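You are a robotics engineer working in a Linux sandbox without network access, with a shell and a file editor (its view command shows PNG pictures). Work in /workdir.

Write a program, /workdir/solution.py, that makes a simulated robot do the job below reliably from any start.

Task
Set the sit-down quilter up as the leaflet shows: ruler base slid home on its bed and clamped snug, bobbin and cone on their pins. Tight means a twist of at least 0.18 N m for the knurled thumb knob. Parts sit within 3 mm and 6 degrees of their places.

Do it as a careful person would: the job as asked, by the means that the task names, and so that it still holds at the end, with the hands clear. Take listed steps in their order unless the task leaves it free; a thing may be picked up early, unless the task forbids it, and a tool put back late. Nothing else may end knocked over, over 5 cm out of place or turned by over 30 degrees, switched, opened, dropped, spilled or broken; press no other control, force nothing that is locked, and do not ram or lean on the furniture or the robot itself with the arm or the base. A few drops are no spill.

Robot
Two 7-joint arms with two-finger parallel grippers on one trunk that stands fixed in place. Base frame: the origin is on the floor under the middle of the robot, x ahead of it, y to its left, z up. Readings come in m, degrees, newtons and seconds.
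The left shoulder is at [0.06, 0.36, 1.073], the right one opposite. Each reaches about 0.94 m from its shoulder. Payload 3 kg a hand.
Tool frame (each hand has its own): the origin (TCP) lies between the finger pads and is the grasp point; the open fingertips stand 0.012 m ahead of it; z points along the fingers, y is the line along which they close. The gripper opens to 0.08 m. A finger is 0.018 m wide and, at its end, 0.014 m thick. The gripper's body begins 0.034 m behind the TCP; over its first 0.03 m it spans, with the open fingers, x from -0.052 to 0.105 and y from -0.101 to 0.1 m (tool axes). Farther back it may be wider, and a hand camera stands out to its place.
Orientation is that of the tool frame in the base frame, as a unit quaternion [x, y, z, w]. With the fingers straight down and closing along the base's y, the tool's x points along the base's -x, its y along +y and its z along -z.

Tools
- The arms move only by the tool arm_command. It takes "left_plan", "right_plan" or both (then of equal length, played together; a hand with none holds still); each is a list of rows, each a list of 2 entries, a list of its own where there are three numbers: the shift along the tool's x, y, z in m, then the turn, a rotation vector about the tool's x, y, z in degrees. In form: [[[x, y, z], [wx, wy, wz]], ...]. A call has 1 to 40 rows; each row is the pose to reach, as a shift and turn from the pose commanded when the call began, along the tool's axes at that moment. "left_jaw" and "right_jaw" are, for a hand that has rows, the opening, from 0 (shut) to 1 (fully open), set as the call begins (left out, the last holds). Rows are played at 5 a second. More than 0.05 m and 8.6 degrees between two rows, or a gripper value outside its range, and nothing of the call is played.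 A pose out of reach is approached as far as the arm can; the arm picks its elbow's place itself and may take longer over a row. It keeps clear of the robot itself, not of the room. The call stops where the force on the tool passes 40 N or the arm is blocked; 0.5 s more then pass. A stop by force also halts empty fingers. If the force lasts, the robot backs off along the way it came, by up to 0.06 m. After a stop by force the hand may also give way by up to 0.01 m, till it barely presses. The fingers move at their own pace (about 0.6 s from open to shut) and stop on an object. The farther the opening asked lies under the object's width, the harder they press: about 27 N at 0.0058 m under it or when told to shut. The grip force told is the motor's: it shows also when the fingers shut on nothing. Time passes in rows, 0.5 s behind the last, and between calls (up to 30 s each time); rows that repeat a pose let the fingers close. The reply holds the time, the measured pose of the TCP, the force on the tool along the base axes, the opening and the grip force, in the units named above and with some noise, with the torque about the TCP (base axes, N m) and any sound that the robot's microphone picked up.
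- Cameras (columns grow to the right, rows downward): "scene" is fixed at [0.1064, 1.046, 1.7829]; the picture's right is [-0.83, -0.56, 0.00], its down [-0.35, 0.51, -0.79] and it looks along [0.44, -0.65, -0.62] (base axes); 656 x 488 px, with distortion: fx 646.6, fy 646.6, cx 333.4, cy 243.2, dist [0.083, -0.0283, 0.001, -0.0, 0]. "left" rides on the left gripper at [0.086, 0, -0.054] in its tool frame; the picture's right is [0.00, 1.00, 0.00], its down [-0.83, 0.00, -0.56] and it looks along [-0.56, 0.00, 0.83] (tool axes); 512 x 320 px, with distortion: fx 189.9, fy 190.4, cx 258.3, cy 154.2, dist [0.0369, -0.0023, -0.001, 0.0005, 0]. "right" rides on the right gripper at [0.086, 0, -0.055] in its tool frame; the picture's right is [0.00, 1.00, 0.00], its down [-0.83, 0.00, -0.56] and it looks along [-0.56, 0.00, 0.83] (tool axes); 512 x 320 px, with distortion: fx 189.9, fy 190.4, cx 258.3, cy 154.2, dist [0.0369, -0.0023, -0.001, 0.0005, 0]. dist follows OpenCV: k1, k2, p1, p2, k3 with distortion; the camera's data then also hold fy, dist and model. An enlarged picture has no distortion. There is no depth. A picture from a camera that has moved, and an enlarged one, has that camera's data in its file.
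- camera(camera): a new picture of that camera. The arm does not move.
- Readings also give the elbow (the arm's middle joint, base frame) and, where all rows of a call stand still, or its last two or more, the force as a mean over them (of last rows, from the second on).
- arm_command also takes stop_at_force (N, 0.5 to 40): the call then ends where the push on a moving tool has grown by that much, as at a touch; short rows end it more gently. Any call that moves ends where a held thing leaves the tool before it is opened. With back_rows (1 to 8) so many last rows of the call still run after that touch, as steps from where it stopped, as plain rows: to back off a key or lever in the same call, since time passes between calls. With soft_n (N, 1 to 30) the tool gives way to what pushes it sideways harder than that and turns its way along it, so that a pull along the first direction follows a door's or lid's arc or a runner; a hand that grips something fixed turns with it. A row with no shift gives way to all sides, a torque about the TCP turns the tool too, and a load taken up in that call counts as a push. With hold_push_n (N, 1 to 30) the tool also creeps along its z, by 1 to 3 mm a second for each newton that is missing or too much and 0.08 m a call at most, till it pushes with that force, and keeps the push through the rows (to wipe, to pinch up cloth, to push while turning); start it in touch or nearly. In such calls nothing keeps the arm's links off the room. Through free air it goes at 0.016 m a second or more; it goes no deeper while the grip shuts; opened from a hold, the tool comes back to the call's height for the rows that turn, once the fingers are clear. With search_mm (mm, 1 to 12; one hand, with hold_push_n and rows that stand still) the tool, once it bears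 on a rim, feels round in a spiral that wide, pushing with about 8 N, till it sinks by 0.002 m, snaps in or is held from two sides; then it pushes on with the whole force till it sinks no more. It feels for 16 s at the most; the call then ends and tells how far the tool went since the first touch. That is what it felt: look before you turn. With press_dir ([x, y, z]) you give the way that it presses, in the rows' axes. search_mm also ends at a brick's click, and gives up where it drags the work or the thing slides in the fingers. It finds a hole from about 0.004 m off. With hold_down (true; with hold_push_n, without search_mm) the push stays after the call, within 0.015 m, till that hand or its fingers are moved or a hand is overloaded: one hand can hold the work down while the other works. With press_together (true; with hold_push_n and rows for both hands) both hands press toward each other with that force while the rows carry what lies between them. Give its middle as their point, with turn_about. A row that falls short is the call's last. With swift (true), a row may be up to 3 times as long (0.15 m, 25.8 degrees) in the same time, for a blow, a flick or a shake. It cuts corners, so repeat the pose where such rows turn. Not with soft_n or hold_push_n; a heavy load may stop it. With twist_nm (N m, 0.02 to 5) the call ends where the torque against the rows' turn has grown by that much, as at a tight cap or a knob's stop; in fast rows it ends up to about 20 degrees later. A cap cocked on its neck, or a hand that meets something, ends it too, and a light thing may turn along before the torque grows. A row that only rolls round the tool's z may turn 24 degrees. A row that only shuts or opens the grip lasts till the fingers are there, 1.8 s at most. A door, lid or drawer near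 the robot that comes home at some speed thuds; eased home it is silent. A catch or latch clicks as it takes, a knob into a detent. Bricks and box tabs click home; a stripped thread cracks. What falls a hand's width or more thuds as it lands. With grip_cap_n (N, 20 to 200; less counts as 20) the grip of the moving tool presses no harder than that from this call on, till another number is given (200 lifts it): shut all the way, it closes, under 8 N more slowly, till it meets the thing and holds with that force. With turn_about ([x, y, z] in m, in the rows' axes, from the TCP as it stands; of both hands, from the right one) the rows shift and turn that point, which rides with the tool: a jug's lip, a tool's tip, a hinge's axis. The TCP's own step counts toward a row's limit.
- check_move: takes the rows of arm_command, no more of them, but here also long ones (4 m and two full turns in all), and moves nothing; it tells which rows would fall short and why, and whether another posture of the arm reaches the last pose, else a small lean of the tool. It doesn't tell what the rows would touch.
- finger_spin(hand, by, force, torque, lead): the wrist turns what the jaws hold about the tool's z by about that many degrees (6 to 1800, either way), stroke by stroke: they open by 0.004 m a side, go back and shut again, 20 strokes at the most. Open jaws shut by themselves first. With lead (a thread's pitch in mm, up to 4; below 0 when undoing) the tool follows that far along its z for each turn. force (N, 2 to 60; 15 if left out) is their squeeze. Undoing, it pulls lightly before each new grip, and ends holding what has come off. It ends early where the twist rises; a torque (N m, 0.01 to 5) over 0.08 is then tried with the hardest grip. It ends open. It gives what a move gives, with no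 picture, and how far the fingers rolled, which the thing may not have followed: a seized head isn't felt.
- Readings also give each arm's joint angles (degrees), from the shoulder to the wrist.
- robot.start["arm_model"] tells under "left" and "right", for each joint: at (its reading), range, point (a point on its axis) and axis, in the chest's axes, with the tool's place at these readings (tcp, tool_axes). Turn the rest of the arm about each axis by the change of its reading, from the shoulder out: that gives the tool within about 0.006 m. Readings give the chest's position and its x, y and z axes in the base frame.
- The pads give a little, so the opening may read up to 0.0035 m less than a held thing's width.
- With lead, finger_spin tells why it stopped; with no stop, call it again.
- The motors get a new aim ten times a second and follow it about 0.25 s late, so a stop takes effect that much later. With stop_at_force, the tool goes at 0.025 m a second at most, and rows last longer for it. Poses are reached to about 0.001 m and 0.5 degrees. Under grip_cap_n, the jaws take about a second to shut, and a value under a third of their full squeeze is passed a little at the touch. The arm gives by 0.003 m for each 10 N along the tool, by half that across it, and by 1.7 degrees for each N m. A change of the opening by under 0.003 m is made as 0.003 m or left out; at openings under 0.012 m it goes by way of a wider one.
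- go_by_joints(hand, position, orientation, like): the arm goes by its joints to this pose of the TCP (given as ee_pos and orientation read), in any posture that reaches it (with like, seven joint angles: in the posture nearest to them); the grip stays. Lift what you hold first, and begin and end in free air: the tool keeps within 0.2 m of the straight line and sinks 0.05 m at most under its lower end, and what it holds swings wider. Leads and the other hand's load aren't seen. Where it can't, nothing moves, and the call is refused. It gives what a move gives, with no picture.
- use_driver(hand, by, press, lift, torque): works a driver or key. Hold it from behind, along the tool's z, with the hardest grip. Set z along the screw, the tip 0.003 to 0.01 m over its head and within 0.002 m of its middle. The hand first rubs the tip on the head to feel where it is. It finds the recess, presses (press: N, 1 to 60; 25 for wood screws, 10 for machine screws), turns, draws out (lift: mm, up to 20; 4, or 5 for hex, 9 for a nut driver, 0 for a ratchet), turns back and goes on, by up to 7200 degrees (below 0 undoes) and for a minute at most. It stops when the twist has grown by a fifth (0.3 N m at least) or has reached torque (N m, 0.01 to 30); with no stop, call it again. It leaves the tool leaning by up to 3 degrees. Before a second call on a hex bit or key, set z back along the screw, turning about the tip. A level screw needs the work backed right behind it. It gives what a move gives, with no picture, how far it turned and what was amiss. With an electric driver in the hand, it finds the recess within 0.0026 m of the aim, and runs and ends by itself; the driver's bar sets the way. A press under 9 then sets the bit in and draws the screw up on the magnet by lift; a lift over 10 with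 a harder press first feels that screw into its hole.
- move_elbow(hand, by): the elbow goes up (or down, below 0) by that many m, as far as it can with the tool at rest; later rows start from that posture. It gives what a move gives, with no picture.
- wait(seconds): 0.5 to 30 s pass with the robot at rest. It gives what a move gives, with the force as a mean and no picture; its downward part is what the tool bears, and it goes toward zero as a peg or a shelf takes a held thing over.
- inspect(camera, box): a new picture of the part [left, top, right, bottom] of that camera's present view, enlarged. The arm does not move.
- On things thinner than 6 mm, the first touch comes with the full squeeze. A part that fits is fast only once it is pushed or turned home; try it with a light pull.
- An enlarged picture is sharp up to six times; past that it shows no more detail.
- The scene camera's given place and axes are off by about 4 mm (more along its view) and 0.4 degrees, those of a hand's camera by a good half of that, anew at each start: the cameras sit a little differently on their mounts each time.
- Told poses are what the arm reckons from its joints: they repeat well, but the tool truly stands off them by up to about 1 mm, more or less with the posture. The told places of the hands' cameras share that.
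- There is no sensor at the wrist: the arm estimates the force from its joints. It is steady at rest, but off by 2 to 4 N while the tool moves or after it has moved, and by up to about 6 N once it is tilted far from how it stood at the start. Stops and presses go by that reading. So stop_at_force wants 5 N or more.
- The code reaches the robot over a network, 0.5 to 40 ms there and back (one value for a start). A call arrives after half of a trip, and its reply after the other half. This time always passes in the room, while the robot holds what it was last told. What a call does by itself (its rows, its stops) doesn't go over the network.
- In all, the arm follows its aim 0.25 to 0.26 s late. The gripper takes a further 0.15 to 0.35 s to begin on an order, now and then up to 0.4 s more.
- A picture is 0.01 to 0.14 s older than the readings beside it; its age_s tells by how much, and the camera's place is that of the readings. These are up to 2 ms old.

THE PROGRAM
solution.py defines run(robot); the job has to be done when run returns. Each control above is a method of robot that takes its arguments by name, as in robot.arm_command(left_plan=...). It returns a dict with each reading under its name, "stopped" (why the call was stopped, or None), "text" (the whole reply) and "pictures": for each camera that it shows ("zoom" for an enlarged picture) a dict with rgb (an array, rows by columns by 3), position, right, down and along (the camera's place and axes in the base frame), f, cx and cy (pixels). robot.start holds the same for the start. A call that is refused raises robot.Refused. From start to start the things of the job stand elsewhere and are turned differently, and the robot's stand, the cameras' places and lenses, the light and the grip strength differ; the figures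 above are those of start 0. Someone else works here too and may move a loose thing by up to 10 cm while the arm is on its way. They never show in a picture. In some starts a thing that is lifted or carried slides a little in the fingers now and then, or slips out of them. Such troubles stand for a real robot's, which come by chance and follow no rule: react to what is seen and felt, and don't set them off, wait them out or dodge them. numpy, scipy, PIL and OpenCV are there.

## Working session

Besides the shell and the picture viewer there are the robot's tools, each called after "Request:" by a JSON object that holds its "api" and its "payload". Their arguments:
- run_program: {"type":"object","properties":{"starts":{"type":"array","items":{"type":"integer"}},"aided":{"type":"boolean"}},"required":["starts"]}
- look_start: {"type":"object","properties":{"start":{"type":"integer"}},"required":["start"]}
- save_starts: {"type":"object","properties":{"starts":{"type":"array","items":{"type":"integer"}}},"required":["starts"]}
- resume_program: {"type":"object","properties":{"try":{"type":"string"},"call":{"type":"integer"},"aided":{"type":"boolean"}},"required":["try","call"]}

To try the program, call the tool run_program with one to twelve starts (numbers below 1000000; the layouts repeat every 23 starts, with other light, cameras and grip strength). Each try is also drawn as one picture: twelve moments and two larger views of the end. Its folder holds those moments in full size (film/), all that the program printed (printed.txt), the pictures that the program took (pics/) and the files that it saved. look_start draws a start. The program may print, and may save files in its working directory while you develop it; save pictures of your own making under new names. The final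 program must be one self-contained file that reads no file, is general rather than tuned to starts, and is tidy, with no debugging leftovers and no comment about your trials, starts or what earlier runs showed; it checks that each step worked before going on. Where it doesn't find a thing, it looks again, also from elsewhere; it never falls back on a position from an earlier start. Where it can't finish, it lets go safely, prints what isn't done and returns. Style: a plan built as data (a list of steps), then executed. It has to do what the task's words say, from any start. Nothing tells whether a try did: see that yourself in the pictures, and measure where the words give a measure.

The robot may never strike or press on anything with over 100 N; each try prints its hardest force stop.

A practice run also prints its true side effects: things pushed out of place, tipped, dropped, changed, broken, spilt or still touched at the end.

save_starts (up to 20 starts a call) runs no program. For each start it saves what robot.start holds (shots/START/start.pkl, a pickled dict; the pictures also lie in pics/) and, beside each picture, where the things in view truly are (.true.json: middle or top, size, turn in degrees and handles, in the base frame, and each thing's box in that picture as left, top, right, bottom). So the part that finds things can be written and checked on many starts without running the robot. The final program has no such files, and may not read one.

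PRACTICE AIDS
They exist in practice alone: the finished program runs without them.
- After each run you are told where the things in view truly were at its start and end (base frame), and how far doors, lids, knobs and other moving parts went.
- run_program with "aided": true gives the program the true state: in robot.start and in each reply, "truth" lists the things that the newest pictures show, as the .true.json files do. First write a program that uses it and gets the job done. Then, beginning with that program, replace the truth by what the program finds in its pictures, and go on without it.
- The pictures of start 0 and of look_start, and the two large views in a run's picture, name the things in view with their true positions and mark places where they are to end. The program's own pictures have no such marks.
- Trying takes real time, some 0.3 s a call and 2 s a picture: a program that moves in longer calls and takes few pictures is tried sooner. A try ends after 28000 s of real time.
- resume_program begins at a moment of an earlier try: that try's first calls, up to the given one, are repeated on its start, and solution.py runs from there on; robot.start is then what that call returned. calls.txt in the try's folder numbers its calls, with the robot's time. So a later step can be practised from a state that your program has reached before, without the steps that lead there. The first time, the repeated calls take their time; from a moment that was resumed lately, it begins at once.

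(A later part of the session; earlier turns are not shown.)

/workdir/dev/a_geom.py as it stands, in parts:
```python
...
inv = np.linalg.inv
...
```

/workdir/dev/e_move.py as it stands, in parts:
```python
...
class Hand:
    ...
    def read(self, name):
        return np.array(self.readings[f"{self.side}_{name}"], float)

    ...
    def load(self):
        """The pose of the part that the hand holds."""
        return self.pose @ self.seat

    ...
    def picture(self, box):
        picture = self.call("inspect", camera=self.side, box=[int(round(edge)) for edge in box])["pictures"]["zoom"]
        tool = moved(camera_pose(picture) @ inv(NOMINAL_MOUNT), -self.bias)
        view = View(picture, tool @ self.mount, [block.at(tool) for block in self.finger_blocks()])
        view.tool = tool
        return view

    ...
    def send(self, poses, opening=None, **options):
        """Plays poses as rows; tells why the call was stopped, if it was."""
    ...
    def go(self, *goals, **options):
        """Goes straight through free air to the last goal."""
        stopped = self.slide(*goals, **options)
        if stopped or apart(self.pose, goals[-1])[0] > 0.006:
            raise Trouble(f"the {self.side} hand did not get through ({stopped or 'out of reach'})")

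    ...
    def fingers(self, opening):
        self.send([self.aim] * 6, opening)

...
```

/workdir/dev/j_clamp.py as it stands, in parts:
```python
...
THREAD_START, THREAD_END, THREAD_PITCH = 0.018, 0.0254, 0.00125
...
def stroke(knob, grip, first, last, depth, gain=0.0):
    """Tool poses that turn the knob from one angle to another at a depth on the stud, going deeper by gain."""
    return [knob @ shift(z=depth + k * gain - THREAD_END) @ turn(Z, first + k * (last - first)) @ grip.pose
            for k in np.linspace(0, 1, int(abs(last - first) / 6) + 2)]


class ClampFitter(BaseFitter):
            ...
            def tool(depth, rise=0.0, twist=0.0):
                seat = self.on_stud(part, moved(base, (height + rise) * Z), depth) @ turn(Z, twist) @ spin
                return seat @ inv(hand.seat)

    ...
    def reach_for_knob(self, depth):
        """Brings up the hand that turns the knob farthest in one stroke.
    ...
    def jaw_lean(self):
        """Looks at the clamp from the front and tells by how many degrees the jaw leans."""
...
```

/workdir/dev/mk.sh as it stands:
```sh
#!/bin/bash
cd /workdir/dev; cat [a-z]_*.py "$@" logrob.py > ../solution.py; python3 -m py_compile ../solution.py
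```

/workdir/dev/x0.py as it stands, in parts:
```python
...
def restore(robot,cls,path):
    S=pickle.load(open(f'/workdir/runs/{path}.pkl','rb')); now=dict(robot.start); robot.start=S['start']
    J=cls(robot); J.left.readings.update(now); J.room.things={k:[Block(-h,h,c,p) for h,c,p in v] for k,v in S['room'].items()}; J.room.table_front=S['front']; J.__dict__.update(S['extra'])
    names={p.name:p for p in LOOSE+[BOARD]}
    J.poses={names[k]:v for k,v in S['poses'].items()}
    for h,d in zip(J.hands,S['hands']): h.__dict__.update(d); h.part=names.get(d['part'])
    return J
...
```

```bash
cd /workdir; cat runs/047_start3/printed.txt | head; ls runs/047_start3 | head -30; grep -n "stroke" runs/047_start3/trace.txt | head -75 | cut -c1-150
```

```text
cpu 404 Stopped: the knob does not come tight. Not done: set the clamp jaw straight; see that the ruler base is still home; put the bobbin on its pin; put the cone on its pin; take the hands clear.
calls.txt
film
film.png
log.pkl
pics
printed.txt
solution.py
step0.pkl
step1.pkl
step2.pkl
step3.pkl
step4.pkl
step5.pkl
step6.pkl
step7.pkl
step8.pkl
trace.txt
626:   stroke 0 0 18.0 [-0.6  1.9  0.6] [-0.02 -0.13 -0.11] 19.8
630:   stroke 1 0 18.2 [-0.9  0.   1.8] [ 0.04  0.05 -0.07] 20.3
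634:   stroke 2 0 18.3 [-2.6  0.7  0.6] [ 0.1  -0.18 -0.27] 19.9
638:   stroke 3 0 18.5 [-1.3  0.9  1.8] [0.06 0.05 0.06] 19.9
642:   stroke 4 0 18.7 [-0.6  1.7  0.8] [ 0.02  0.11 -0.21] 19.9
646:   stroke 5 0 18.9 [0.7 0.5 0.4] [ 0.1  -0.09 -0.11] 20.0
650:   stroke 6 0 19.0 [-0.4  0.5  1.8] [0.06 0.07 0.03] 20.1
654:   stroke 7 0 19.2 [-0.1  0.6  0.3] [ 0.16  0.19 -0.05] 20.6
658:   stroke 8 0 19.4 [0.2 2.6 0.9] [ 0.04 -0.01 -0.17] 20.1
662:   stroke 9 0 19.6 [-3.9  0.   1.4] [ 0.16  0.03 -0.03] 19.8
666:   stroke 10 0 19.7 [-2.3  2.1  1.6] [-0.02 -0.02 -0.11] 20.1
670:   stroke 11 0 19.9 [-0.7  2.4 -0.6] [ 0.02 -0.02 -0.26] 19.6
674:   stroke 12 0 20.1 [0.2 2.2 0. ] [-0.16 -0.1  -0.12] 19.6
679:   stroke 13 1 20.3 [-3.2  3.2  1.5] [ 0.12 -0.23 -0.02] 20.0
684:   stroke 14 0 20.4 [ 1.1  1.5 -0.3] [-0.07 -0.06 -0.18] 19.4
689:   stroke 15 1 20.6 [-1.9  3.6  2.3] [-0.25 -0.1  -0.24] 20.1
694:   stroke 16 0 20.8 [0.3 0.  1.2] [-0.01  0.12 -0.07] 19.7
698:   stroke 17 0 21.0 [-1.1  1.5  0.2] [ 0.08 -0.22  0.07] 19.9
702:   stroke 18 0 21.1 [-2.7  1.3  1. ] [0.17 0.04 0.02] 19.9
706:   stroke 19 0 21.3 [0.1 1.8 0.7] [ 0.01  0.1  -0.13] 19.4
710:   stroke 20 0 21.5 [-1.1  0.5 -0.5] [-0.01 -0.16 -0.16] 19.8
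714:   stroke 21 0 21.6 [-1.2  0.5  1.4] [-0.08 -0.03  0.15] 20.0
718:   stroke 22 0 21.8 [-0.6  1.8  1.3] [0.04 0.11 0.06] 20.8
722:   stroke 23 0 22.0 [-1.1  0.9  0.3] [-0.12 -0.11 -0.15] 19.6
726:   stroke 24 0 22.2 [-2.5  1.3  1. ] [ 0.11 -0.07 -0.1 ] 20.3
730:   stroke 25 0 22.3 [-0.7  0.5  0.6] [ 0.05 -0.08 -0.1 ] 20.2
734:   stroke 26 0 22.5 [-0.8  0.7 -0.9] [-0.01 -0.15 -0.08] 20.2
738:   stroke 27 0 22.7 [-1.1  1.3  1.1] [-0.05 -0.04  0.05] 20.1
742:   stroke 28 0 22.9 [-1.9 -0.1  1.3] [ 0.21 -0.11  0.14] 19.8
746:   stroke 29 0 23.0 [-1.3  3.4  1.5] [ 0.14 -0.14 -0.19] 19.6
750:   stroke 30 0 23.2 [-0.1  1.4  0.9] [ 0.01  0.03 -0.03] 19.7
754:   stroke 31 0 23.4 [ 0.1 -1.2  1.2] [ 0.06 -0.11 -0.09] 19.4
758:   stroke 32 0 23.6 [-3.1  0.7  0.9] [ 0.15 -0.02 -0.05] 19.7
762:   stroke 33 0 23.7 [-2.7  0.8  1.5] [ 0.13 -0.26 -0.02] 20.1
766:   stroke 34 0 23.9 [-3.1  2.1  1.9] [-0.06 -0.2  -0.04] 19.7
770:   stroke 35 0 24.1 [-2.3  2.   1. ] [-0.01  0.07 -0.16] 20.2
774:   stroke 36 0 24.2 [-1.8  1.   1.4] [ 0.06  0.11 -0.04] 20.4
778:   stroke 37 0 24.4 [-3.3  2.5  1.7] [ 0.1  -0.13 -0.05] 20.3
782:   stroke 38 0 24.6 [-1.2  1.5 -0.1] [-0.04 -0.25  0.06] 20.1
786:   stroke 39 0 24.8 [-4.   1.4  0.3] [ 0.15 -0.12 -0.16] 19.9
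790:   stroke 40 0 24.9 [-0.7  2.9  0.7] [ 0.11 -0.07  0.05] 19.7
794:   stroke 41 0 25.1 [-1.7 -0.2  0.6] [0.23 0.08 0.03] 20.0
798:   stroke 42 0 25.3 [-1.6  1.8  1.1] [ 0.2  -0.06 -0.02] 20.0
803:   stroke 43 1 25.4 [0.5 3.4 0.8] [-0.01 -0.11 -0.16] 20.4
809:   stroke 44 2 25.4 [-0.9  2.1 -0.1] [-0.19 -0.07 -0.04] 20.0
814:   stroke 45 0 25.4 [-2.7  1.2  0.8] [-0.12 -0.12 -0.15] 20.2
818:   stroke 46 0 25.4 [-2.   0.4  1.3] [-0.15  0.08  0.11] 20.3
822:   stroke 47 0 25.4 [-2.4  1.3  1.3] [-0.07  0.04 -0.02] 19.7
827:   stroke 48 1 25.4 [0.4 2.9 2. ] [ 0.1   0.12 -0.36] 20.0
833:   stroke 49 2 25.4 [-1.   2.4  0. ] [ 0.04 -0.09 -0.19] 20.0
838:   stroke 50 0 25.4 [-2.7  1.1  1.4] [-0.08 -0.02 -0.03] 20.6
842:   stroke 51 0 25.4 [-4.1  2.9 -0.6] [-0.02 -0.33  0.04] 20.0
846:   stroke 52 0 25.4 [-2.5  1.9  1.9] [-0.07 -0.09  0.1 ] 19.8
851:   stroke 53 1 25.4 [-0.3  2.2  1.3] [ 0.14  0.04 -0.18] 20.3
857:   stroke 54 2 25.4 [0.1 1.5 1. ] [ 0.31  0.02 -0.05] 20.1
863:   stroke 55 3 25.4 [-1.1  3.6  1. ] [-0.03 -0.07 -0.46] 20.3
869:   stroke 56 4 25.4 [-0.8  3.6  0. ] [ 0.21  0.01 -0.25] 20.3
874:   stroke 57 0 25.4 [-2.8  0.7  1.7] [ 0.06  0.13 -0.06] 19.3
878:   stroke 58 0 25.4 [-2.3  0.2  3.3] [-0.03  0.02 -0.11] 20.0
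882:   stroke 59 0 25.4 [-3.2  0.   0.4] [ 0.16 -0.33 -0.02] 20.0
886:   stroke 60 0 25.4 [-4.6  1.2  2.6] [-0.25 -0.07 -0.16] 19.4
890:   stroke 61 0 25.4 [-4.  -1.8  1.8] [-0.13  0.04  0.04] 20.2
894:   stroke 62 0 25.4 [-6.   0.3  0.7] [-0.02 -0.2  -0.29] 19.8
899:   stroke 63 1 25.4 [-3.   1.7 -0.5] [ 0.   -0.09 -0.04] 19.9
905:   stroke 64 2 25.4 [-2.   2.1  0.1] [ 0.12 -0.05 -0.22] 19.9
911:   stroke 65 3 25.4 [-3.7  3.5 -0.2] [-0.03 -0.09 -0.06] 19.1
917:   stroke 66 4 25.4 [-1.3  3.8  0.1] [ 0.25 -0.04 -0.11] 20.4
922:   stroke 67 0 25.4 [-3.2  2.   3. ] [-0.14  0.01  0.04] 19.8
926:   stroke 68 0 25.4 [-2.6 -0.7  0.5] [ 0.03  0.   -0.04] 20.0
930:   stroke 69 0 25.4 [-2.6  0.7  0.2] [-0.15 -0.01 -0.01] 19.5
934:   stroke 70 0 25.4 [-1.6  0.5  0.6] [-0.01  0.07  0.04] 19.9
938:   stroke 71 0 25.4 [-2.8 -1.9  2.7] [0.08 0.03 0.03] 20.4
943:   stroke 72 1 25.4 [-1.1  2.3  1.5] [-0.03  0.14  0.03] 20.2
948:   stroke 73 0 25.4 [-3.4 -2.   0.5] [ 0.15 -0.01  0.23] 20.4
952:   stroke 74 0 25.4 [-3.7 -0.5  1.3] [0.1  0.03 0.18] 20.1
```

```bash
cd /workdir; sed -n '296,340p;370,428p' runs/047_start10/trace.txt | cut -c1-175 | grep -v "go_ l0" | head -70
```

```text
[227] arm l3 t370 [0.4614,0.3444,0.7435] F[1.31,-2.3,1.94] M[-0.25,0.09,0.57] g0.0299/0.0 q[-18,62,37,144,-131,127,83] {'left_jaw': 0.375} 
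[228] arm l9 t373 [0.497,0.3794,0.743] F[1.89,-0.29,1.52] M[-0.4,0.04,0.46] g0.0299/0.0 q[-21,59,33,142,-136,121,80] {'stop_at_force': 12} 
[229] arm l6 t375 [0.4969,0.3796,0.7428] F[1.79,-0.63,2.13] M[-0.49,-0.02,0.42] g0.006/23.1 q[-21,59,33,142,-136,121,81] {'left_jaw': 0.0} 
[230] arm l9 t377 [0.4966,0.3796,0.7925] F[1.6,-0.51,-4.78] M[-0.34,0.05,0.07] g0.006/22.9 q[-24,50,38,148,-133,118,79]  
[257] go_ r0 t410 [0.6007,-0.376,1.1415] F[2.0,-0.2,0.6] M[-0.01,0.19,0.02] g0.08/0.1 q[-80,76,114,110,-58,94,42]  
[258] go_ r0 t412 [0.6907,-0.1716,1.118] F[0.7,0.9,1.5] M[-0.07,0.03,-0.03] g0.08/0.0 q[-50,73,102,94,-56,80,56]  
[259] go_ r0 t414 [0.6919,0.067,1.0791] F[1.2,-0.1,0.9] M[0.02,0.08,0.06] g0.08/0.0 q[-19,74,91,76,-56,69,72]  
[260] arm r3 t416 [0.6929,0.0676,1.0789] F[1.21,-0.1,1.02] M[-0.06,0.0,0.05] g0.08/0.1 q[-19,74,91,76,-56,69,72] {'right_jaw': 1.0} 
  needle 1.0 [-1.2729  0.3828 -0.    ]
  plate 0.91 [-3.4124 -3.0141 -0.1725] [-0.0308  0.0833  0.3438] [ -1.9305 151.3222 142.6808]
[263] arm l3 t417 [0.7275,0.2889,0.8859] F[2.03,-1.08,-2.72] M[-0.22,0.49,0.25] g0.006/22.5 q[43,39,-31,122,-150,60,-85]  
TROUBLE the ruler base does not go on to the bed
[332] arm l6 t517 [0.5001,0.3795,0.7504] F[-0.92,-1.56,-0.36] M[-0.35,0.36,0.58] g0.006/23.2 q[-21,56,31,145,-141,118,80]  
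[333] arm l7 t518 [0.5,0.3796,0.75] F[1.5,-0.4,-2.9] M[-0.31,0.19,0.21] g0.006/23.2 q[-21,56,31,145,-141,118,80] {'stop_at_force': 8} STOP stopped in row 3 (left hand): the fo
       ["stopped in row 3 (left hand): the force on the tool changed by as much as was asked; the commanded pose now lies on the row's line, as far along as the tool got"]
[334] arm l6 t520 [0.5005,0.3797,0.7493] F[-1.58,-2.17,-0.37] M[-0.12,0.11,0.45] g0.0184/0.9 q[-21,56,31,145,-141,118,80] {'left_jaw': 0.225} 
[335] arm l6 t522 [0.4707,0.3549,0.7492] F[2.22,0.6,-0.08] M[-0.04,0.26,0.42] g0.0184/0.7 q[-18,58,34,147,-136,123,83]  
[336] arm l7 t524 [0.4402,0.3284,0.7494] F[3.76,0.41,-1.42] M[-0.08,0.07,0.4] g0.0184/1.7 q[-17,62,37,148,-132,129,85] {'stop_at_force': 15} 
[338] arm l3 t527 [0.4614,0.3449,0.743] F[1.72,-0.45,0.5] M[-0.28,-0.02,0.38] g0.0304/0.6 q[-18,63,37,144,-130,127,84] {'left_jaw': 0.375} 
[339] arm l9 t530 [0.4967,0.3791,0.7428] F[-0.16,-2.6,1.24] M[-0.4,-0.05,0.39] g0.0306/1.2 q[-21,59,33,142,-136,121,81] {'stop_at_force': 12} 
[340] arm l6 t532 [0.4966,0.3791,0.7425] F[1.2,-2.5,1.82] M[-0.53,0.04,0.4] g0.0092/23.2 q[-20,59,33,142,-136,121,81] {'left_jaw': 0.0} 
[341] arm l6 t535 [0.497,0.3797,0.7431] F[0.75,-1.46,0.17] M[-0.3,-0.24,0.48] g0.0301/1.0 q[-20,59,33,142,-136,121,81] {'left_jaw': 0.375} 
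[342] arm l4 t536 [0.4617,0.3444,0.7435] F[1.41,-0.29,0.65] M[-0.11,-0.2,0.53] g0.0299/0.1 q[-18,63,37,144,-131,127,83]  
       ['heard: thud, thud']
TROUBLE the ruler base's edge could not be gripped
[343] go_ r0 t538 [0.6856,-0.1614,1.1047] F[0.5,-0.1,-0.3] M[-0.01,0.23,0.0] g0.08/0.0 q[-50,71,99,94,-52,79,56]  
```

View /workdir/runs/047_start10/film.png

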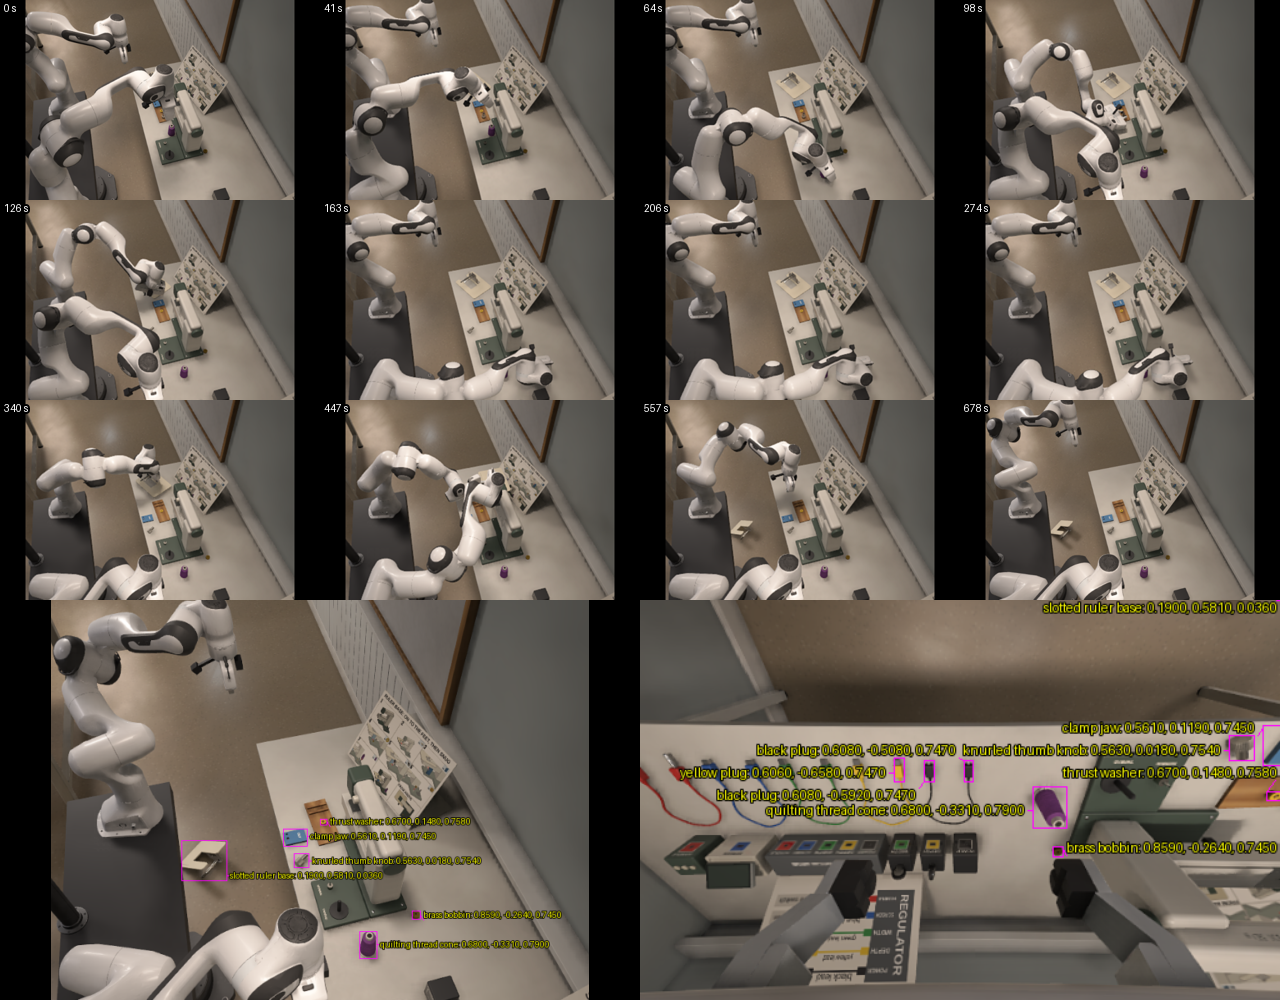

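```bash
cd /workdir/dev; cat g.py | head -40; cat > t66.py <<'E'
import pickle,sys,numpy as np
from scipy.spatial.transform import Rotation as R
for run in sys.argv[1:]:
    f=open(f'/workdir/runs/{run}/log.pkl','rb'); prev=None; out=[]; n=0
    while True:
        try: name,k,r=pickle.load(f)
        except Exception: break
        n+=1
        if name=='arm_command' and 'twist_nm' in k:
            h='left' if 'left_plan' in k else 'right'
            if not out: print([x for x in r if x.startswith(h)], r[h+'_orientation'], r[h+'_joint angles']); ref=R.from_quat(r[h+'_orientation'])
            d=(R.from_quat(r[h+'_orientation'])*ref.inv()).as_rotvec(degrees=True)
            s=(R.from_quat(prev[h+'_orientation'])*ref.inv()).as_rotvec(degrees=True)
            out.append('%d:%.2f/%.2f%s'%(len(out),s[0]+50,d[0],'*' if r['stopped'] else ''))
            if len(out)>85: break
        prev=r
    print(run,r.get('left_grasp_force'),' '.join(out))
E
python3 t66.py 047_start3 047_start0
```

```text
import os,sys,glob,json
exec(''.join(open(f).read() for f in sorted(glob.glob('/workdir/dev/[a-z]_*.py'))))
import devlib as D, lib0
from scipy.optimize import least_squares
G=globals()
DM=shift(0.00063,-0.00029,0.00205)@turn(vec(0.16,0.322,-0.048),1)
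def V4(run,i,dm=DM):
    f=glob.glob('/workdir/runs/%03d_start0/pics/%03d_*.png'%(run,i))[0][:-4]
    p=lib0.load(f); return View(p,camera_pose(p)@dm)
def VL(L,i,dm=DM):
    p=L[i][2]['pictures']['zoom']; return View(p,camera_pose(p)@dm)
def tri(obs):
    M=np.zeros((3,3)); b=np.zeros(3)
    for v,u in obs:
        d=unit(v.rays(u)); Q=np.eye(3)-np.outer(d,d); M+=Q; b+=Q@v.eye
    return np.linalg.solve(M,b)
def wire(view,solids,pose,im=None,k=1,col=(255,0,0)):
    im=cv2.resize(view.rgb.astype(np.uint8),None,fx=k,fy=k,interpolation=cv2.INTER_CUBIC) if im is None else im
    for s in solids:
        u=np.clip((view.project(apply(pose,s))+.5)*k-.5,-3000,3000)
        for ring in u: cv2.polylines(im,[np.round(ring*8).astype(np.int32)],True,col,1,cv2.LINE_AA,3)
        if len(s[0])<=8:
            for a,b in zip(*u): cv2.line(im,tuple(np.round(a*8).astype(int)),tuple(np.round(b*8).astype(int)),col,1,cv2.LINE_AA,3)
    return im
from scipy.spatial import cKDTree
def bundle(make,p0,views,reaches=(8,5,3,2.5,2.5),fixed=(),sig=3):
    names=[k for k in p0 if k not in fixed]; p=dict(p0)
    for reach in reaches:
        obs=[]
        F,pose=make(p)
        for vi,v in enumerate(views):
            for fi,f in enumerate(F):
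                pts,n=visible_edges(f,pose,v,4,())
                if len(pts)<3: continue
                u=v.project(apply(pose,pts)); e,c=find_edges(v,f.tint,u,n,reach); obs.append((vi,fi,u,n,e,c))
        def off(q):
            F,pose=make(q); out=[]
            for vi,fi,u,n,e,c in obs:
                pts,m=F[fi].edges(pose,views[vi],1); w=views[vi].project(apply(pose,pts))
                j=cKDTree(np.c_[w,m*10]).query(np.c_[u,n*10])[1]; out.append(np.sum((w[j]-u)*m[j],1))
['right_ee_pos', 'right_orientation', 'right_force', 'right_wrist_torque', 'right_finger_gap', 'right_grasp_force', 'right_joint angles', 'right_elbow', "right joints allow a turn about the tool's z of"] [0.908, -0.082, 0.36, -0.198] [-26.4, 78.1, 65.6, 102.3, -138.6, 42.0, -62.1]
047_start3 0.1 0:0.06/0.00 1:0.31/0.29 2:0.18/0.32 3:0.33/0.27 4:0.32/0.22 5:-0.05/0.60 6:0.27/0.45 7:0.19/0.12 8:0.36/0.18 9:0.36/0.19 10:0.40/0.35 11:0.10/0.39 12:0.29/0.24 13:0.31/-26.83* 14:0.53/0.54 15:0.59/-36.00* 16:0.39/0.18 17:0.10/0.44 18:0.39/0.50 19:0.38/0.48 20:0.24/0.22 21:0.21/0.34 22:0.25/0.43 23:0.16/0.26 24:0.30/0.38 25:0.30/0.43 26:0.06/0.54 27:0.47/0.06 28:0.39/0.36 29:0.18/0.13 30:0.06/0.32 31:0.25/0.04 32:0.15/0.48 33:0.13/0.54 34:0.39/0.40 35:0.13/0.18 36:0.10/0.28 37:0.36/0.51 38:0.45/0.58 39:0.15/0.49 40:0.28/0.39 41:0.37/0.60 42:0.45/0.45 43:0.17/-23.87* 44:-0.10/-20.30* 45:0.12/-0.41 46:0.17/-0.27 47:0.25/-0.09 48:0.13/-33.27* 49:-0.29/-37.25* 50:-0.14/-0.47 51:0.13/-0.19 52:0.03/-0.31 53:0.10/-34.91* 54:-0.07/-36.49* 55:-0.15/-37.09* 56:-0.05/-37.86* 57:-0.38/-0.45 58:0.01/-0.61 59:0.01/-0.36 60:-0.13/-0.35 61:-0.19/-0.35 62:-0.12/-0.24 63:0.08/-31.75* 64:0.33/-30.73* 65:-0.00/-46.90* 66:-0.06/-47.19* 67:0.12/-0.15 68:0.01/-0.36 69:-0.12/-0.09 70:-0.05/0.19 71:0.06/-0.05 72:-0.10/-46.83* 73:-0.03/0.06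 74:0.31/-0.09 75:0.01/-43.54* 76:-0.08/-46.64* 77:-0.10/-0.37 78:-0.22/-0.30 79:-0.11/-0.05 80:0.10/-0.24 81:0.01/-32.07* 82:0.17/0.05 83:0.11/-42.10* 84:0.06/-0.20 85:-0.03/-0.35
['left_ee_pos', 'left_orientation', 'left_force', 'left_wrist_torque', 'left_finger_gap', 'left_grasp_force', 'left_joint angles', 'left_elbow', "left joints allow a turn about the tool's z of"] [0.909, -0.079, 0.356, -0.202] [-14.0, 55.9, 46.8, 100.6, -112.8, 59.5, -94.4]
047_start0 0.0 0:-0.06/0.00 1:0.02/0.23 2:-0.03/-0.02 3:-0.01/-0.03 4:0.22/-0.31 5:0.10/0.09 6:-0.07/-0.05 7:-0.16/-0.19 8:0.08/0.00 9:-0.09/-0.01 10:-0.12/-0.01 11:-0.07/0.26 12:-0.12/0.16 13:-0.10/0.31 14:0.02/0.10 15:-0.00/-0.15 16:-0.25/-0.22 17:0.00/-0.16 18:-0.30/0.16 19:-0.01/0.01 20:-0.04/-0.15 21:-0.10/-0.10 22:-0.10/-0.01 23:0.18/0.22 24:-0.08/-0.15 25:0.12/-0.05 26:-0.11/-0.12 27:0.19/0.03 28:0.14/-0.10 29:-0.02/0.14 30:-0.10/-30.82* 31:0.21/0.07 32:0.38/0.00 33:0.15/-0.05 34:0.25/0.04 35:0.27/0.19 36:0.08/0.07 37:0.00/0.14 38:0.18/0.12 39:0.26/0.16 40:0.01/0.00 41:0.27/0.25 42:0.03/-0.01 43:0.16/-28.86* 44:-0.50/-50.06* 45:0.06/-32.59* 46:0.22/-49.48* 47:0.01/-49.37* 48:0.07/-13.86* 49:-0.30/-5.66* 50:-0.54/-49.21* 51:0.03/-49.58* 52:-0.02/-49.67* 53:-0.22/0.06 54:0.14/-18.00* 55:-0.14/-48.46* 56:-0.66/-49.25* 57:0.08/-48.75* 58:-0.12/-47.97* 59:-0.11/-0.04 60:-0.07/-1.53* 61:-0.46/-49.20* 62:0.02/-33.77* 63:0.03/-49.81* 64:-0.10/-49.68*
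```

```bash
cd /workdir/runs; for d in 04*; do if grep -q "^  jaw " $d/trace.txt 2>/dev/null; then echo "$d grip $(grep -m1 '   stroke' $d/trace.txt | awk '{print $NF}')"; awk '/^   stroke/{s=s $3; n++} /^  jaw /{print "   n="n, substr(s,length(s)>24?length(s)-23:1), $0; s="";n=0}' $d/trace.txt | cut -c1-130; fi; done; cat ../dev/y0.py; ls -la --time-style=full-iso 047_start3/step*.pkl 047_start0/step*.pkl| awk '{print $7,$9}'
```

```text
041_start4 grip 38.6
   n=    jaw 0.89 [ 2.8791 -0.7767  0.7504] [-0.3828  0.0338 -5.023 ]
   n=0    jaw 0.84 [3.5719 3.8574 0.795 ] [-0.4702 -0.372  -3.7337]
   n=5 12345   jaw 0.89 [ 2.7308 -0.5006  0.7171] [-0.5042 -0.3695 -3.8173]
   n=0    jaw 0.8 [3.6475 2.7352 0.7929] [-0.7059 -0.5877 -3.2788]
   n=5 12345   jaw 0.9 [ 2.7774 -0.5649  0.535 ] [-0.5589 -0.4858 -3.4144]
   n=0    jaw 0.86 [4.1696 2.8536 0.7578] [-0.6112 -0.5165 -2.8384]
   n=5 12345   jaw 0.85 [ 2.5489 -0.3835  0.5581] [-0.5947 -0.3352 -3.112 ]
042_start4 grip 38.9
   n=    jaw 0.81 [ 2.5221 -0.9556  0.7844] [-0.995  -0.6051 -4.8916]
   n=0    jaw 0.81 [ 2.5794 -1.532   0.8324] [-0.4044 -0.0983 -5.7398]
   n=0    jaw 0.89 [4.6693 2.8415 1.1019] [-1.7314  0.1328  0.0978]
   n=5 12345   jaw 0.88 [4.5862 2.4549 0.9514] [-1.5709  0.0592 -0.0345]
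046_start0 grip 27.2
   n=48 000000000000000000012345   jaw 0.9 [ 3.4391 -1.884  -0.4114] [-0.3028 -0.6003 -5.3108]
   n=18 012340120120012345   jaw 0.71 [ 0.7848  1.562  -0.5791] [-4.3581 -0.6745 -0.1567]
046_start2 grip 38.0
   n=48 000001010000000000012345   jaw 0.98 [-0.3994 -3.6825 -0.782 ] [ 1.0026  1.7107 -5.5949]
   n=5 12345   jaw 0.99 [ 0.2279 -1.9285 -0.6991] [ 0.2135  1.477  -1.8233]
047_start0 grip 27.2
   n=48 000000100000000000012345   jaw 0.89 [ 4.0875 -0.6663 -0.1801] [-0.3674 -1.1298 -5.3626]
   n=5 12345   jaw 0.9 [ 4.5343  0.8761 -0.0748] [ 0.2408 -0.2176 -5.1478]
   n=6 012345   jaw 0.9 [ 5.6589  2.3988 -0.2568] [-0.3818  0.1037 -5.2263]
   n=6 012345   jaw 0.91 [ 5.9414  5.2918 -0.0432] [-0.8621 -0.4965 -0.5293]
047_start3 grip 19.8
   n=319 012300100010010010012345   jaw 0.96 [ 2.9612 -0.2282 -0.8468] [-1.197  -4.3759 -5.8822]
   n=140 000010000000000001234000   jaw 0.86 [ 5.8409  4.1626 -0.722 ] [ 0.1486 -0.8216 -5.8003]
   n=116 200001000001201201012345   jaw 0.93 [ 6.8109  7.4816 -0.6547] [-1.6982 -1.3865 -4.8133]
   n=140 000101000000101012010000   jaw 0.88 [ 5.5493  3.5274 -0.7656] [ 0.0202 -0.925  -5.3336]
   n=99 000100123401010000012345   jaw 0.95 [ 6.299   7.1448 -0.69  ] [-0.605  -1.5097 -4.8393]
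   n=140 001001000010001000000012   jaw 0.9 [ 3.3523  3.1677 -0.9071] [-1.2535 -4.73   -4.8016]
def resume_run(path, first):
    def run(robot):
        job = restore(robot, Job, path)
        Job0 = globals()['Job']; globals()['Job'] = lambda robot: job
        for n in ('take_stock','recover','stand_clear'): setattr(globals()['Job'], n, getattr(Job0, n))
        del PLAN[:first]
        global save
        s0 = save; save = lambda J, name: s0(J, f"step{int(name[4:]) + first}")
        run0(robot)
    return run
run0 = run
08:01:15.578248173 047_start0/step0.pkl
08:01:44.050894080 047_start0/step1.pkl
08:33:11.953899741 047_start0/step10.pkl
08:34:03.914091166 047_start0/step11.pkl
08:34:58.535131604 047_start0/step12.pkl
08:03:34.334898731 047_start0/step2.pkl
08:06:14.246576287 047_start0/step3.pkl
08:06:58.978236282 047_start0/step4.pkl
08:09:01.744338081 047_start0/step5.pkl
08:10:50.821345759 047_start0/step6.pkl
08:12:43.527057772 047_start0/step7.pkl
08:22:18.462946145 047_start0/step8.pkl
08:32:24.334436061 047_start0/step9.pkl
08:01:15.584605108 047_start3/step0.pkl
08:02:20.202595106 047_start3/step1.pkl
08:09:42.282914251 047_start3/step2.pkl
08:13:07.351890063 047_start3/step3.pkl
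08:13:36.330924123 047_start3/step4.pkl
08:15:34.002929086 047_start3/step5.pkl
08:19:07.493994197 047_start3/step6.pkl
08:20:55.586942650 047_start3/step7.pkl
09:31:06.303798688 047_start3/step8.pkl
```

```bash
cd /workdir/dev; cat > t67.py <<'E'
import pickle,sys,numpy as np
f=open(f'/workdir/runs/047_start0/log.pkl','rb'); n=0; seen=set()
while n<900:
    name,k,r=pickle.load(f); n+=1
    key=(name,'twist_nm' in k)
    if key not in seen:
        seen.add(key); print(name,[x for x in r], {c:{a:b for a,b in p.items() if a!='rgb'} for c,p in r.get('pictures',{}).items()} if name!='start' else '')
        if key[1]: print(r['text'])
E
python3 t67.py | cut -c1-900; grep SAVED ../runs/047_start0/trace.txt ../runs/047_start3/trace.txt | tr '\n' ' '; cat b_kin.py | head -60
```

```text
start ['stopped', 'text', 't', 'left_ee_pos', 'left_orientation', 'left_force', 'left_wrist_torque', 'left_finger_gap', 'left_grasp_force', 'left_joint angles', 'left_elbow', 'right_ee_pos', 'right_orientation', 'right_force', 'right_wrist_torque', 'right_finger_gap', 'right_grasp_force', 'right_joint angles', 'right_elbow', 'chest position', 'chest axes', 'pictures', 'arm_model'] 
arm_command ['stopped', 'text', 't', 'left_ee_pos', 'left_orientation', 'left_force', 'left_mean force', 'left_wrist_torque', 'left_finger_gap', 'left_grasp_force', 'left_joint angles', 'left_elbow', 'right_ee_pos', 'right_orientation', 'right_force', 'right_mean force', 'right_wrist_torque', 'right_finger_gap', 'right_grasp_force', 'right_joint angles', 'right_elbow', "left joints allow a turn about the tool's z of", 'chest position', 'chest axes', 'pictures'] {}
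inspect ['stopped', 'text', '4.43 times; it has an f, cx and cy of its own', 'pictures'] {'zoom': {'position': array([0.5347, 0.28  , 1.1943]), 'right': array([-8.e-04,  1.e+00, -1.e-04]), 'down': array([8.267e-01, 7.000e-04, 5.626e-01]), 'along': array([ 5.626e-01,  3.000e-04, -8.267e-01]), 'f': 841.4, 'cx': 657.0, 'cy': -185.8, 'age_s': 0.083}}
go_by_joints ['stopped', 'text', 't', 'left_ee_pos', 'left_orientation', 'left_force', 'left_wrist_torque', 'left_finger_gap', 'left_grasp_force', 'left_joint angles', 'left_elbow', 'right_ee_pos', 'right_orientation', 'right_force', 'right_wrist_torque', 'right_finger_gap', 'right_grasp_force', 'right_joint angles', 'right_elbow', 'chest position', 'chest axes', 'pictures'] {}
arm_command ['stopped', 'text', 't', 'left_ee_pos', 'left_orientation', 'left_force', 'left_wrist_torque', 'left_finger_gap', 'left_grasp_force', 'left_joint angles', 'left_elbow', 'right_ee_pos', 'right_orientation', 'right_force', 'right_wrist_torque', 'right_finger_gap', 'right_grasp_force', 'right_joint angles', 'right_elbow', "left joints allow a turn about the tool's z of", 'chest position', 'chest axes', 'pictures'] {}
t: 531.2
left_ee_pos: [0.7286, 0.1166, 0.8159]
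left_orientation: [0.909, -0.079, 0.356, -0.202]
left_force: [1.5, 0.6, -0.9]
left_wrist_torque: [-0.06, -0.1, -0.08]
left_finger_gap: 0.0271
left_grasp_force: 27.2
left_joint angles: [-14.0, 55.9, 46.8, 100.6, -112.8, 59.5, -94.4]
left_elbow: [0.359, 0.373, 1.203]
right_ee_pos: [0.4501, -0.5197, 1.1401]
right_orientation: [0.0, 1.0, -0.001, 0.001]
right_force: [-0.1, 0.3, 0.0]
right_wrist_torque: [-0.15, -0.11, 0.01]
right_finger_gap: 0.0801
right_grasp_force: 0.1
right_joint angles: [-1.9, -26.0, -17.6, 133.6, -8.1, 71.3, -15.3]
right_elbow: [-0.0081, -0.3831, 1.392]
left joints allow a turn about the tool's z of: [110.0, -230.0]
chest position: [-0.0002, 0.0002, 1.0731]
chest axes: [[1.0, 0.0, 0.0], [0.0, 1.0, -0.0001], [0.0, 0.0001, 1.0]]
../runs/047_start0/trace.txt:SAVED step0 at call 0 ../runs/047_start0/trace.txt:SAVED step1 at call 12 ../runs/047_start0/trace.txt:SAVED step2 at call 44 ../runs/047_start0/trace.txt:SAVED step3 at call 127 ../runs/047_start0/trace.txt:SAVED step4 at call 149 ../runs/047_start0/trace.txt:SAVED step5 at call 222 ../runs/047_start0/trace.txt:SAVED step6 at call 288 ../runs/047_start0/trace.txt:SAVED step7 at call 343 ../runs/047_start0/trace.txt:SAVED step8 at call 503 ../runs/047_start0/trace.txt:SAVED step9 at call 727 ../runs/047_start0/trace.txt:SAVED step10 at call 759 ../runs/047_start0/trace.txt:SAVED step11 at call 791 ../runs/047_start0/trace.txt:SAVED step12 at call 821 ../runs/047_start3/trace.txt:SAVED step0 at call 0 ../runs/047_start3/trace.txt:SAVED step1 at call 42 ../runs/047_start3/trace.txt:SAVED step2 at call 129 ../runs/047_start3/trace.txt:SAVED step3 at call 227 ../runs/047_start3/trace.txt:SAVED step4 at call 246 ../runs/047_start3/trace.txt:SAVED step5 at call 318 ../runs/047_start3/trace.txt:SAVED step6 at call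 423 ../runs/047_start3/trace.txt:SAVED step7 at call 479 ../runs/047_start3/trace.txt:SAVED step8 at call 1584 

# ---------------------------------------------------------------- arm model

UPPER_ARM, ELBOW_OFFSET, FOREARM, WRIST_OFFSET, WRIST_TO_TCP = 0.316, 0.0825, 0.384, 0.088, 0.207
LINKS = [(0, 0, 0), (0, 0, -90), (0, UPPER_ARM, 90), (ELBOW_OFFSET, 0, 90),
         (-ELBOW_OFFSET, FOREARM, -90), (0, 0, 90), (WRIST_OFFSET, WRIST_TO_TCP, 90)]
LINK_FRAMES = [turn(X, twist) @ shift(a, 0, d) for a, d, twist in LINKS]
JOINT_SIGN = vec(1, 1, 1, -1, 1, -1, 1)
JOINT_ZERO = vec(0, 0, 0, 0, 0, 180, 180)
# Balls that cover the links: link, centre in its frame, radius.
ARM_BALLS = np.array(
    [(1, 0, -0.12, 0, 0.062), (1, 0, -0.18, 0, 0.06), (2, 0, 0, -0.08, 0.06),
     (2, 0.08, 0.05, 0, 0.06), (3, 0, 0, 0.055, 0.06), (3, -0.08, 0.07, 0, 0.06),
     (4, 0, 0, -0.24, 0.058), (4, 0, 0.04, -0.18, 0.052), (4, 0, 0.08, -0.13, 0.036),
     (4, 0, 0.09, -0.08, 0.036), (4, 0, 0.082, 0, 0.052), (4, 0, 0.04, 0, 0.054),
     (5, 0, 0, 0.005, 0.052), (5, 0.045, 0, 0, 0.05), (5, 0.088, 0.04, 0, 0.048),
     (5, 0.088, 0, 0, 0.048), (5, 0.088, -0.035, 0, 0.046)])


def hand_balls(opening):
    """Balls (centre in the tool frame, radius) that cover a hand."""
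    balls = [(0, y, z, r) for y in np.linspace(-0.082, 0.082, 11)
             for z, r in ((-0.053, 0.021), (-0.069, 0.021), (-0.085, 0.021))]
    balls += [(0, 0, -0.115, 0.034), (0, 0, -0.14, 0.045)]
    balls += [(-0.04, y, z, 0.0135) for y in (-0.006, 0.006) for z in (-0.052, -0.072)]
    balls += [(0.0905, 0, -0.061, 0.021), (0.065, 0, -0.075, 0.011), (0.048, 0, -0.084, 0.011),
              (0.03, 0, -0.093, 0.011)]
    for side in (-1, 1):
        y = opening / 2
        balls += [(0, side * 0.045, -0.125, 0.03), (0, side * 0.07, -0.12, 0.022), (0, side * 0.09, -0.11, 0.012)]
        balls += [(x, side * (y + 0.007), z, 0.0068) for x in (-0.003, 0.003) for z in (0.0052, -0.003)]
        balls += [(0, side * (y + 0.012), -0.015, 0.009), (0, side * (y + 0.016), -0.028, 0.011)]
    return np.array(balls)


class Kinematics:
    """One arm. The left one is worked out as the mirror image of the right one."""

    def __init__(self, start, side):
        model = start["arm_model"][side]
        self.outward = 1 if side == "left" else -1
        self.mirror = np.diag([1.0, -self.outward, 1.0, 1.0])
        chest = frame(np.transpose(start["chest axes"]), start["chest position"])
        self.shoulder = chest @ shift(*model["point"][0])
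        self.low, self.high = np.array(model["range"]).T

    def frames(self, joints):
        """Link frames (n, 7, 4, 4), unmirrored and from the shoulder, for joint readings (n, 7)."""
        angles = np.radians(np.atleast_2d(joints) * JOINT_SIGN + JOINT_ZERO)
        spin = np.tile(np.eye(4), angles.shape + (1, 1))
        spin[..., 0, 0] = spin[..., 1, 1] = np.cos(angles)
        spin[..., 1, 0] = np.sin(angles)
        spin[..., 0, 1] = -spin[..., 1, 0]
        chain = itertools.accumulate((LINK_FRAMES[i] @ spin[:, i] for i in range(7)), np.matmul)
        return np.stack(list(chain), 1)

    def tool(self, joints):
        return self.shoulder @ self.mirror @ self.frames(joints)[:, 6] @ self.mirror
Traceback (most recent call last):
  File "/workdir/dev/t67.py", line 4, in <module>
    name,k,r=pickle.load(f); n+=1
             ~~~~~~~~~~~^^^
EOFError: Ran out of input
```

```bash
cd /workdir/dev; cat > z5.py <<'E'
def run(robot):
    J = restore(robot, Job, '047_start0/step8')
    def lag(hand, knob, grip, tag, a):
        axis = knob[:3, 2]
        v = hand.picture([250, 150, 270, 165]).tool
        f = lambda P: np.degrees(Rotation.from_matrix(P[:3, :3] @ (knob @ grip.pose)[:3, :3].T).as_rotvec() @ axis)
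        print('LAG', tag, a, 'pic %.2f read %.2f fk %.2f' % (f(v) - a, f(hand.pose) - a, f(hand.kin.tool(hand.joints)[0]) - a), 'M %.2f' % (hand.read('wrist_torque') @ axis), hand.gap)
    def to(hand, knob, grip, a, b, tag):
        hand.send(stroke(knob, grip, a, b, THREAD_END)[1:])
        lag(hand, knob, grip, tag, b)
    print('LEAN', J.jaw_lean())
    for back in (3, 3, 4):
        hand, grip, twist, knob = J.reach_for_knob(THREAD_END)
        start = hand.aim
        hand.go(knob @ grip.pose, step=0.008, stop_at_force=15)
        lag(hand, knob, grip, 'open', 0)
        hand.fingers(0)
        lag(hand, knob, grip, 'shut', 0)
        to(hand, knob, grip, 0, -back, 'back')
        hand.fingers(grip.width + 0.008)
        lag(hand, knob, grip, 'open', -back)
        hand.go(start)
        print('LEAN', J.jaw_lean())
    hand, grip, twist, knob = J.reach_for_knob(THREAD_END)
    start = hand.aim
    hand.go(knob @ grip.pose, step=0.008, stop_at_force=15)
    A = list(range(-24, 25, 6))
    to(hand, knob, grip, 0, -24, 'dry')
    for a, b in zip(A, A[1:]): to(hand, knob, grip, a, b, 'dryforth')
    hand.fingers(0)
    for a, b in zip(A[::-1], A[::-1][1:]): to(hand, knob, grip, a, b, 'undo')
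    hand.fingers(grip.width + 0.008)
    hand.go(knob @ grip.pose, start)
    print('LEAN', J.jaw_lean())
    hand, grip, twist, knob = J.reach_for_knob(THREAD_END)
    start = hand.aim
    hand.go(knob @ grip.pose, step=0.008, stop_at_force=15)
    for _ in range(2):
        to(hand, knob, grip, 0, -24, 'dry')
        hand.fingers(0)
        for a, b in zip(A, A[1:]): to(hand, knob, grip, a, b, 'forth')
        hand.send([hand.aim] * 10); lag(hand, knob, grip, 'rest', 24)
        hand.fingers(grip.width + 0.008)
        to(hand, knob, grip, 24, 0, 'dry')
    hand.go(knob @ grip.pose, start)
    print('LEAN', J.jaw_lean())
E
./mk.sh x0.py z5.py; head -1 ../runs/047_start0/calls.txt
```

```text
1 2.2 s arm_command
```

Request:
{"api": "resume_program", "payload": {"try": "047_start0", "call": 503}}

```text
start 0: the program ran to its end; ended at 1228 s after 233 calls; force stops 0; side effects: none; picture: runs/048_start0/film.png
truly, at the start (base frame, m): slotted ruler base middle [0.759, 0.491, 0.783], turned 82.0 degrees; clamp jaw middle [0.649, 0.255, 0.761], turned -62.0 degrees; thrust washer middle [0.68, 0.195, 0.758], turned -62.0 degrees; brass bobbin middle [0.618, 0.018, 0.745], turned -83.0 degrees; quilting thread cone middle [0.682, -0.239, 0.79], turned 164.0 degrees; knurled thumb knob middle [0.704, 0.149, 0.772], turned -62.0 degrees
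truly, at the end (base frame, m): slotted ruler base middle [0.842, 0.149, 0.842], turned -90.0 degrees; clamp jaw middle [0.784, 0.118, 0.836], turned -90.0 degrees; thrust washer middle [0.776, 0.119, 0.811], turned 90.0 degrees; brass bobbin middle [0.618, 0.018, 0.745], turned -83.0 degrees; quilting thread cone middle [0.682, -0.239, 0.79], turned 164.0 degrees; knurled thumb knob middle [0.749, 0.119, 0.812], turned -90.0 degrees; small ribbed board middle [0.675, 0.206, 0.75], turned -62.0 degrees; black plug middle [0.658, -0.542, 0.747], turned 90.0 degrees; black plug middle [0.658, -0.458, 0.747], turned 90.0 degrees
cpu 27 LEAN -5.715087426309737
```

```bash
cd /workdir; grep "LAG\|LEAN\|  jaw\|heard" runs/048_start0/trace.txt | cut -c1-110
```

```text
  jaw 0.63 [ 1.2152 -1.3406 -0.3405] [-3.6197 -0.2317 -5.3243]
LEAN -5.324265035428516
LAG open 0 pic -0.10 read -0.11 fk -0.10 M -0.17 0.0394
LAG shut 0 pic -0.09 read -0.11 fk -0.03 M -0.21 0.0271
LAG back -3 pic 0.45 read 0.47 fk 0.37 M -0.09 0.0271
LAG open -3 pic 0.17 read 0.10 fk 0.20 M -0.21 0.0361
  jaw 0.75 [ 1.2825 -0.9031 -0.3797] [-2.9687 -1.1562 -5.4572]
LEAN -5.457242928316686
LAG open 0 pic 0.05 read 0.11 fk 0.04 M -0.25 0.0392
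LAG shut 0 pic 0.05 read 0.04 fk 0.02 M -0.27 0.0271
LAG back -3 pic 0.44 read 0.47 fk 0.39 M 0.16 0.0271
LAG open -3 pic 0.15 read 0.10 fk 0.10 M -0.19 0.0361
  jaw 0.88 [ 3.5719 -0.3609 -0.5852] [ 0.1911 -1.1199 -5.5661]
LEAN -5.566057156950333
LAG open 0 pic -0.03 read -0.00 fk -0.04 M -0.16 0.0396
LAG shut 0 pic -0.04 read -0.11 fk -0.04 M -0.12 0.0271
LAG back -4 pic 0.41 read 0.38 fk 0.41 M 0.10 0.0271
LAG open -4 pic -0.04 read -0.02 fk -0.04 M -0.17 0.0359
  jaw 0.87 [ 3.8137 -0.2835 -0.5623] [ 0.4762 -0.6981 -5.6488]
LEAN -5.64882588705672
LAG dry -24 pic 0.20 read 0.15 fk 0.15 M -0.23 0.0396
LAG dryforth -18 pic 0.21 read 0.18 fk 0.16 M -0.15 0.0396
LAG dryforth -12 pic 0.02 read 0.04 fk 0.08 M -0.19 0.0396
LAG dryforth -6 pic 0.16 read 0.17 fk 0.11 M -0.08 0.0396
LAG dryforth 0 pic -0.13 read -0.17 fk -0.09 M -0.12 0.0396
LAG dryforth 6 pic -0.01 read -0.08 fk -0.08 M -0.23 0.0396
LAG dryforth 12 pic -0.08 read -0.11 fk -0.01 M -0.06 0.0396
LAG dryforth 18 pic -0.13 read -0.14 fk -0.16 M -0.14 0.0396
LAG dryforth 24 pic -0.08 read -0.13 fk -0.03 M -0.15 0.0396
LAG undo 18 pic 0.59 read 0.64 fk 0.57 M 0.14 0.0268
LAG undo 12 pic 0.40 read 0.41 fk 0.30 M -0.01 0.0268
LAG undo 6 pic 0.33 read 0.30 fk 0.27 M 0.02 0.0268
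LAG undo 0 pic 0.23 read 0.19 fk 0.17 M 0.00 0.0268
LAG undo -6 pic 0.13 read 0.16 fk 0.09 M -0.13 0.0268
LAG undo -12 pic 0.02 read -0.01 fk 0.03 M -0.18 0.0268
LAG undo -18 pic -0.04 read -0.07 fk -0.09 M -0.12 0.0268
LAG undo -24 pic -0.21 read -0.31 fk -0.23 M -0.12 0.0268
  jaw 0.85 [ 2.553  -0.7405 -0.5574] [-1.3715 -3.3171 -5.5339]
LEAN -5.533861977840383
LAG dry -24 pic 0.16 read 0.16 fk 0.18 M -0.07 0.0392
LAG forth -18 pic -0.06 read -0.08 fk -0.08 M -0.14 0.0268
LAG forth -12 pic -0.22 read -0.25 fk -0.19 M -0.14 0.0268
LAG forth -6 pic -0.10 read -0.17 fk -0.14 M -0.28 0.0268
LAG forth 0 pic -0.30 read -0.26 fk -0.28 M -0.32 0.0268
LAG forth 6 pic -0.45 read -0.45 fk -0.56 M -0.24 0.0268
LAG forth 12 pic -0.38 read -0.34 fk -0.40 M -0.52 0.0271
LAG forth 18 pic -0.28 read -0.29 fk -0.35 M -0.42 0.0271
LAG forth 24 pic -0.70 read -0.74 fk -0.75 M -0.58 0.0271
LAG rest 24 pic -0.12 read -0.11 fk -0.15 M -0.41 0.0271
LAG dry 0 pic -0.04 read -0.04 fk -0.07 M 0.09 0.0361
LAG dry -24 pic 0.17 read 0.14 fk 0.12 M -0.22 0.0361
LAG forth -18 pic -0.20 read -0.23 fk -0.30 M -0.58 0.0271
LAG forth -12 pic -0.77 read -0.80 fk -0.68 M -0.61 0.0271
LAG forth -6 pic -0.73 read -0.69 fk -0.70 M -0.30 0.0271
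LAG forth 0 pic -0.38 read -0.36 fk -0.34 M -0.34 0.0271
LAG forth 6 pic -0.77 read -0.81 fk -0.73 M -0.44 0.0271
LAG forth 12 pic -0.68 read -0.73 fk -0.70 M -0.48 0.0271
LAG forth 18 pic -0.34 read -0.39 fk -0.39 M -0.36 0.0271
LAG forth 24 pic -0.69 read -0.67 fk -0.67 M -0.44 0.0271
LAG rest 24 pic -0.33 read -0.38 fk -0.34 M -0.24 0.0271
LAG dry 0 pic -0.03 read -0.00 fk -0.05 M -0.11 0.0361
  jaw 0.9 [ 1.8919 -0.9286 -0.3795] [-1.0796 -3.4534 -5.7151]
LEAN -5.715087426309737
```

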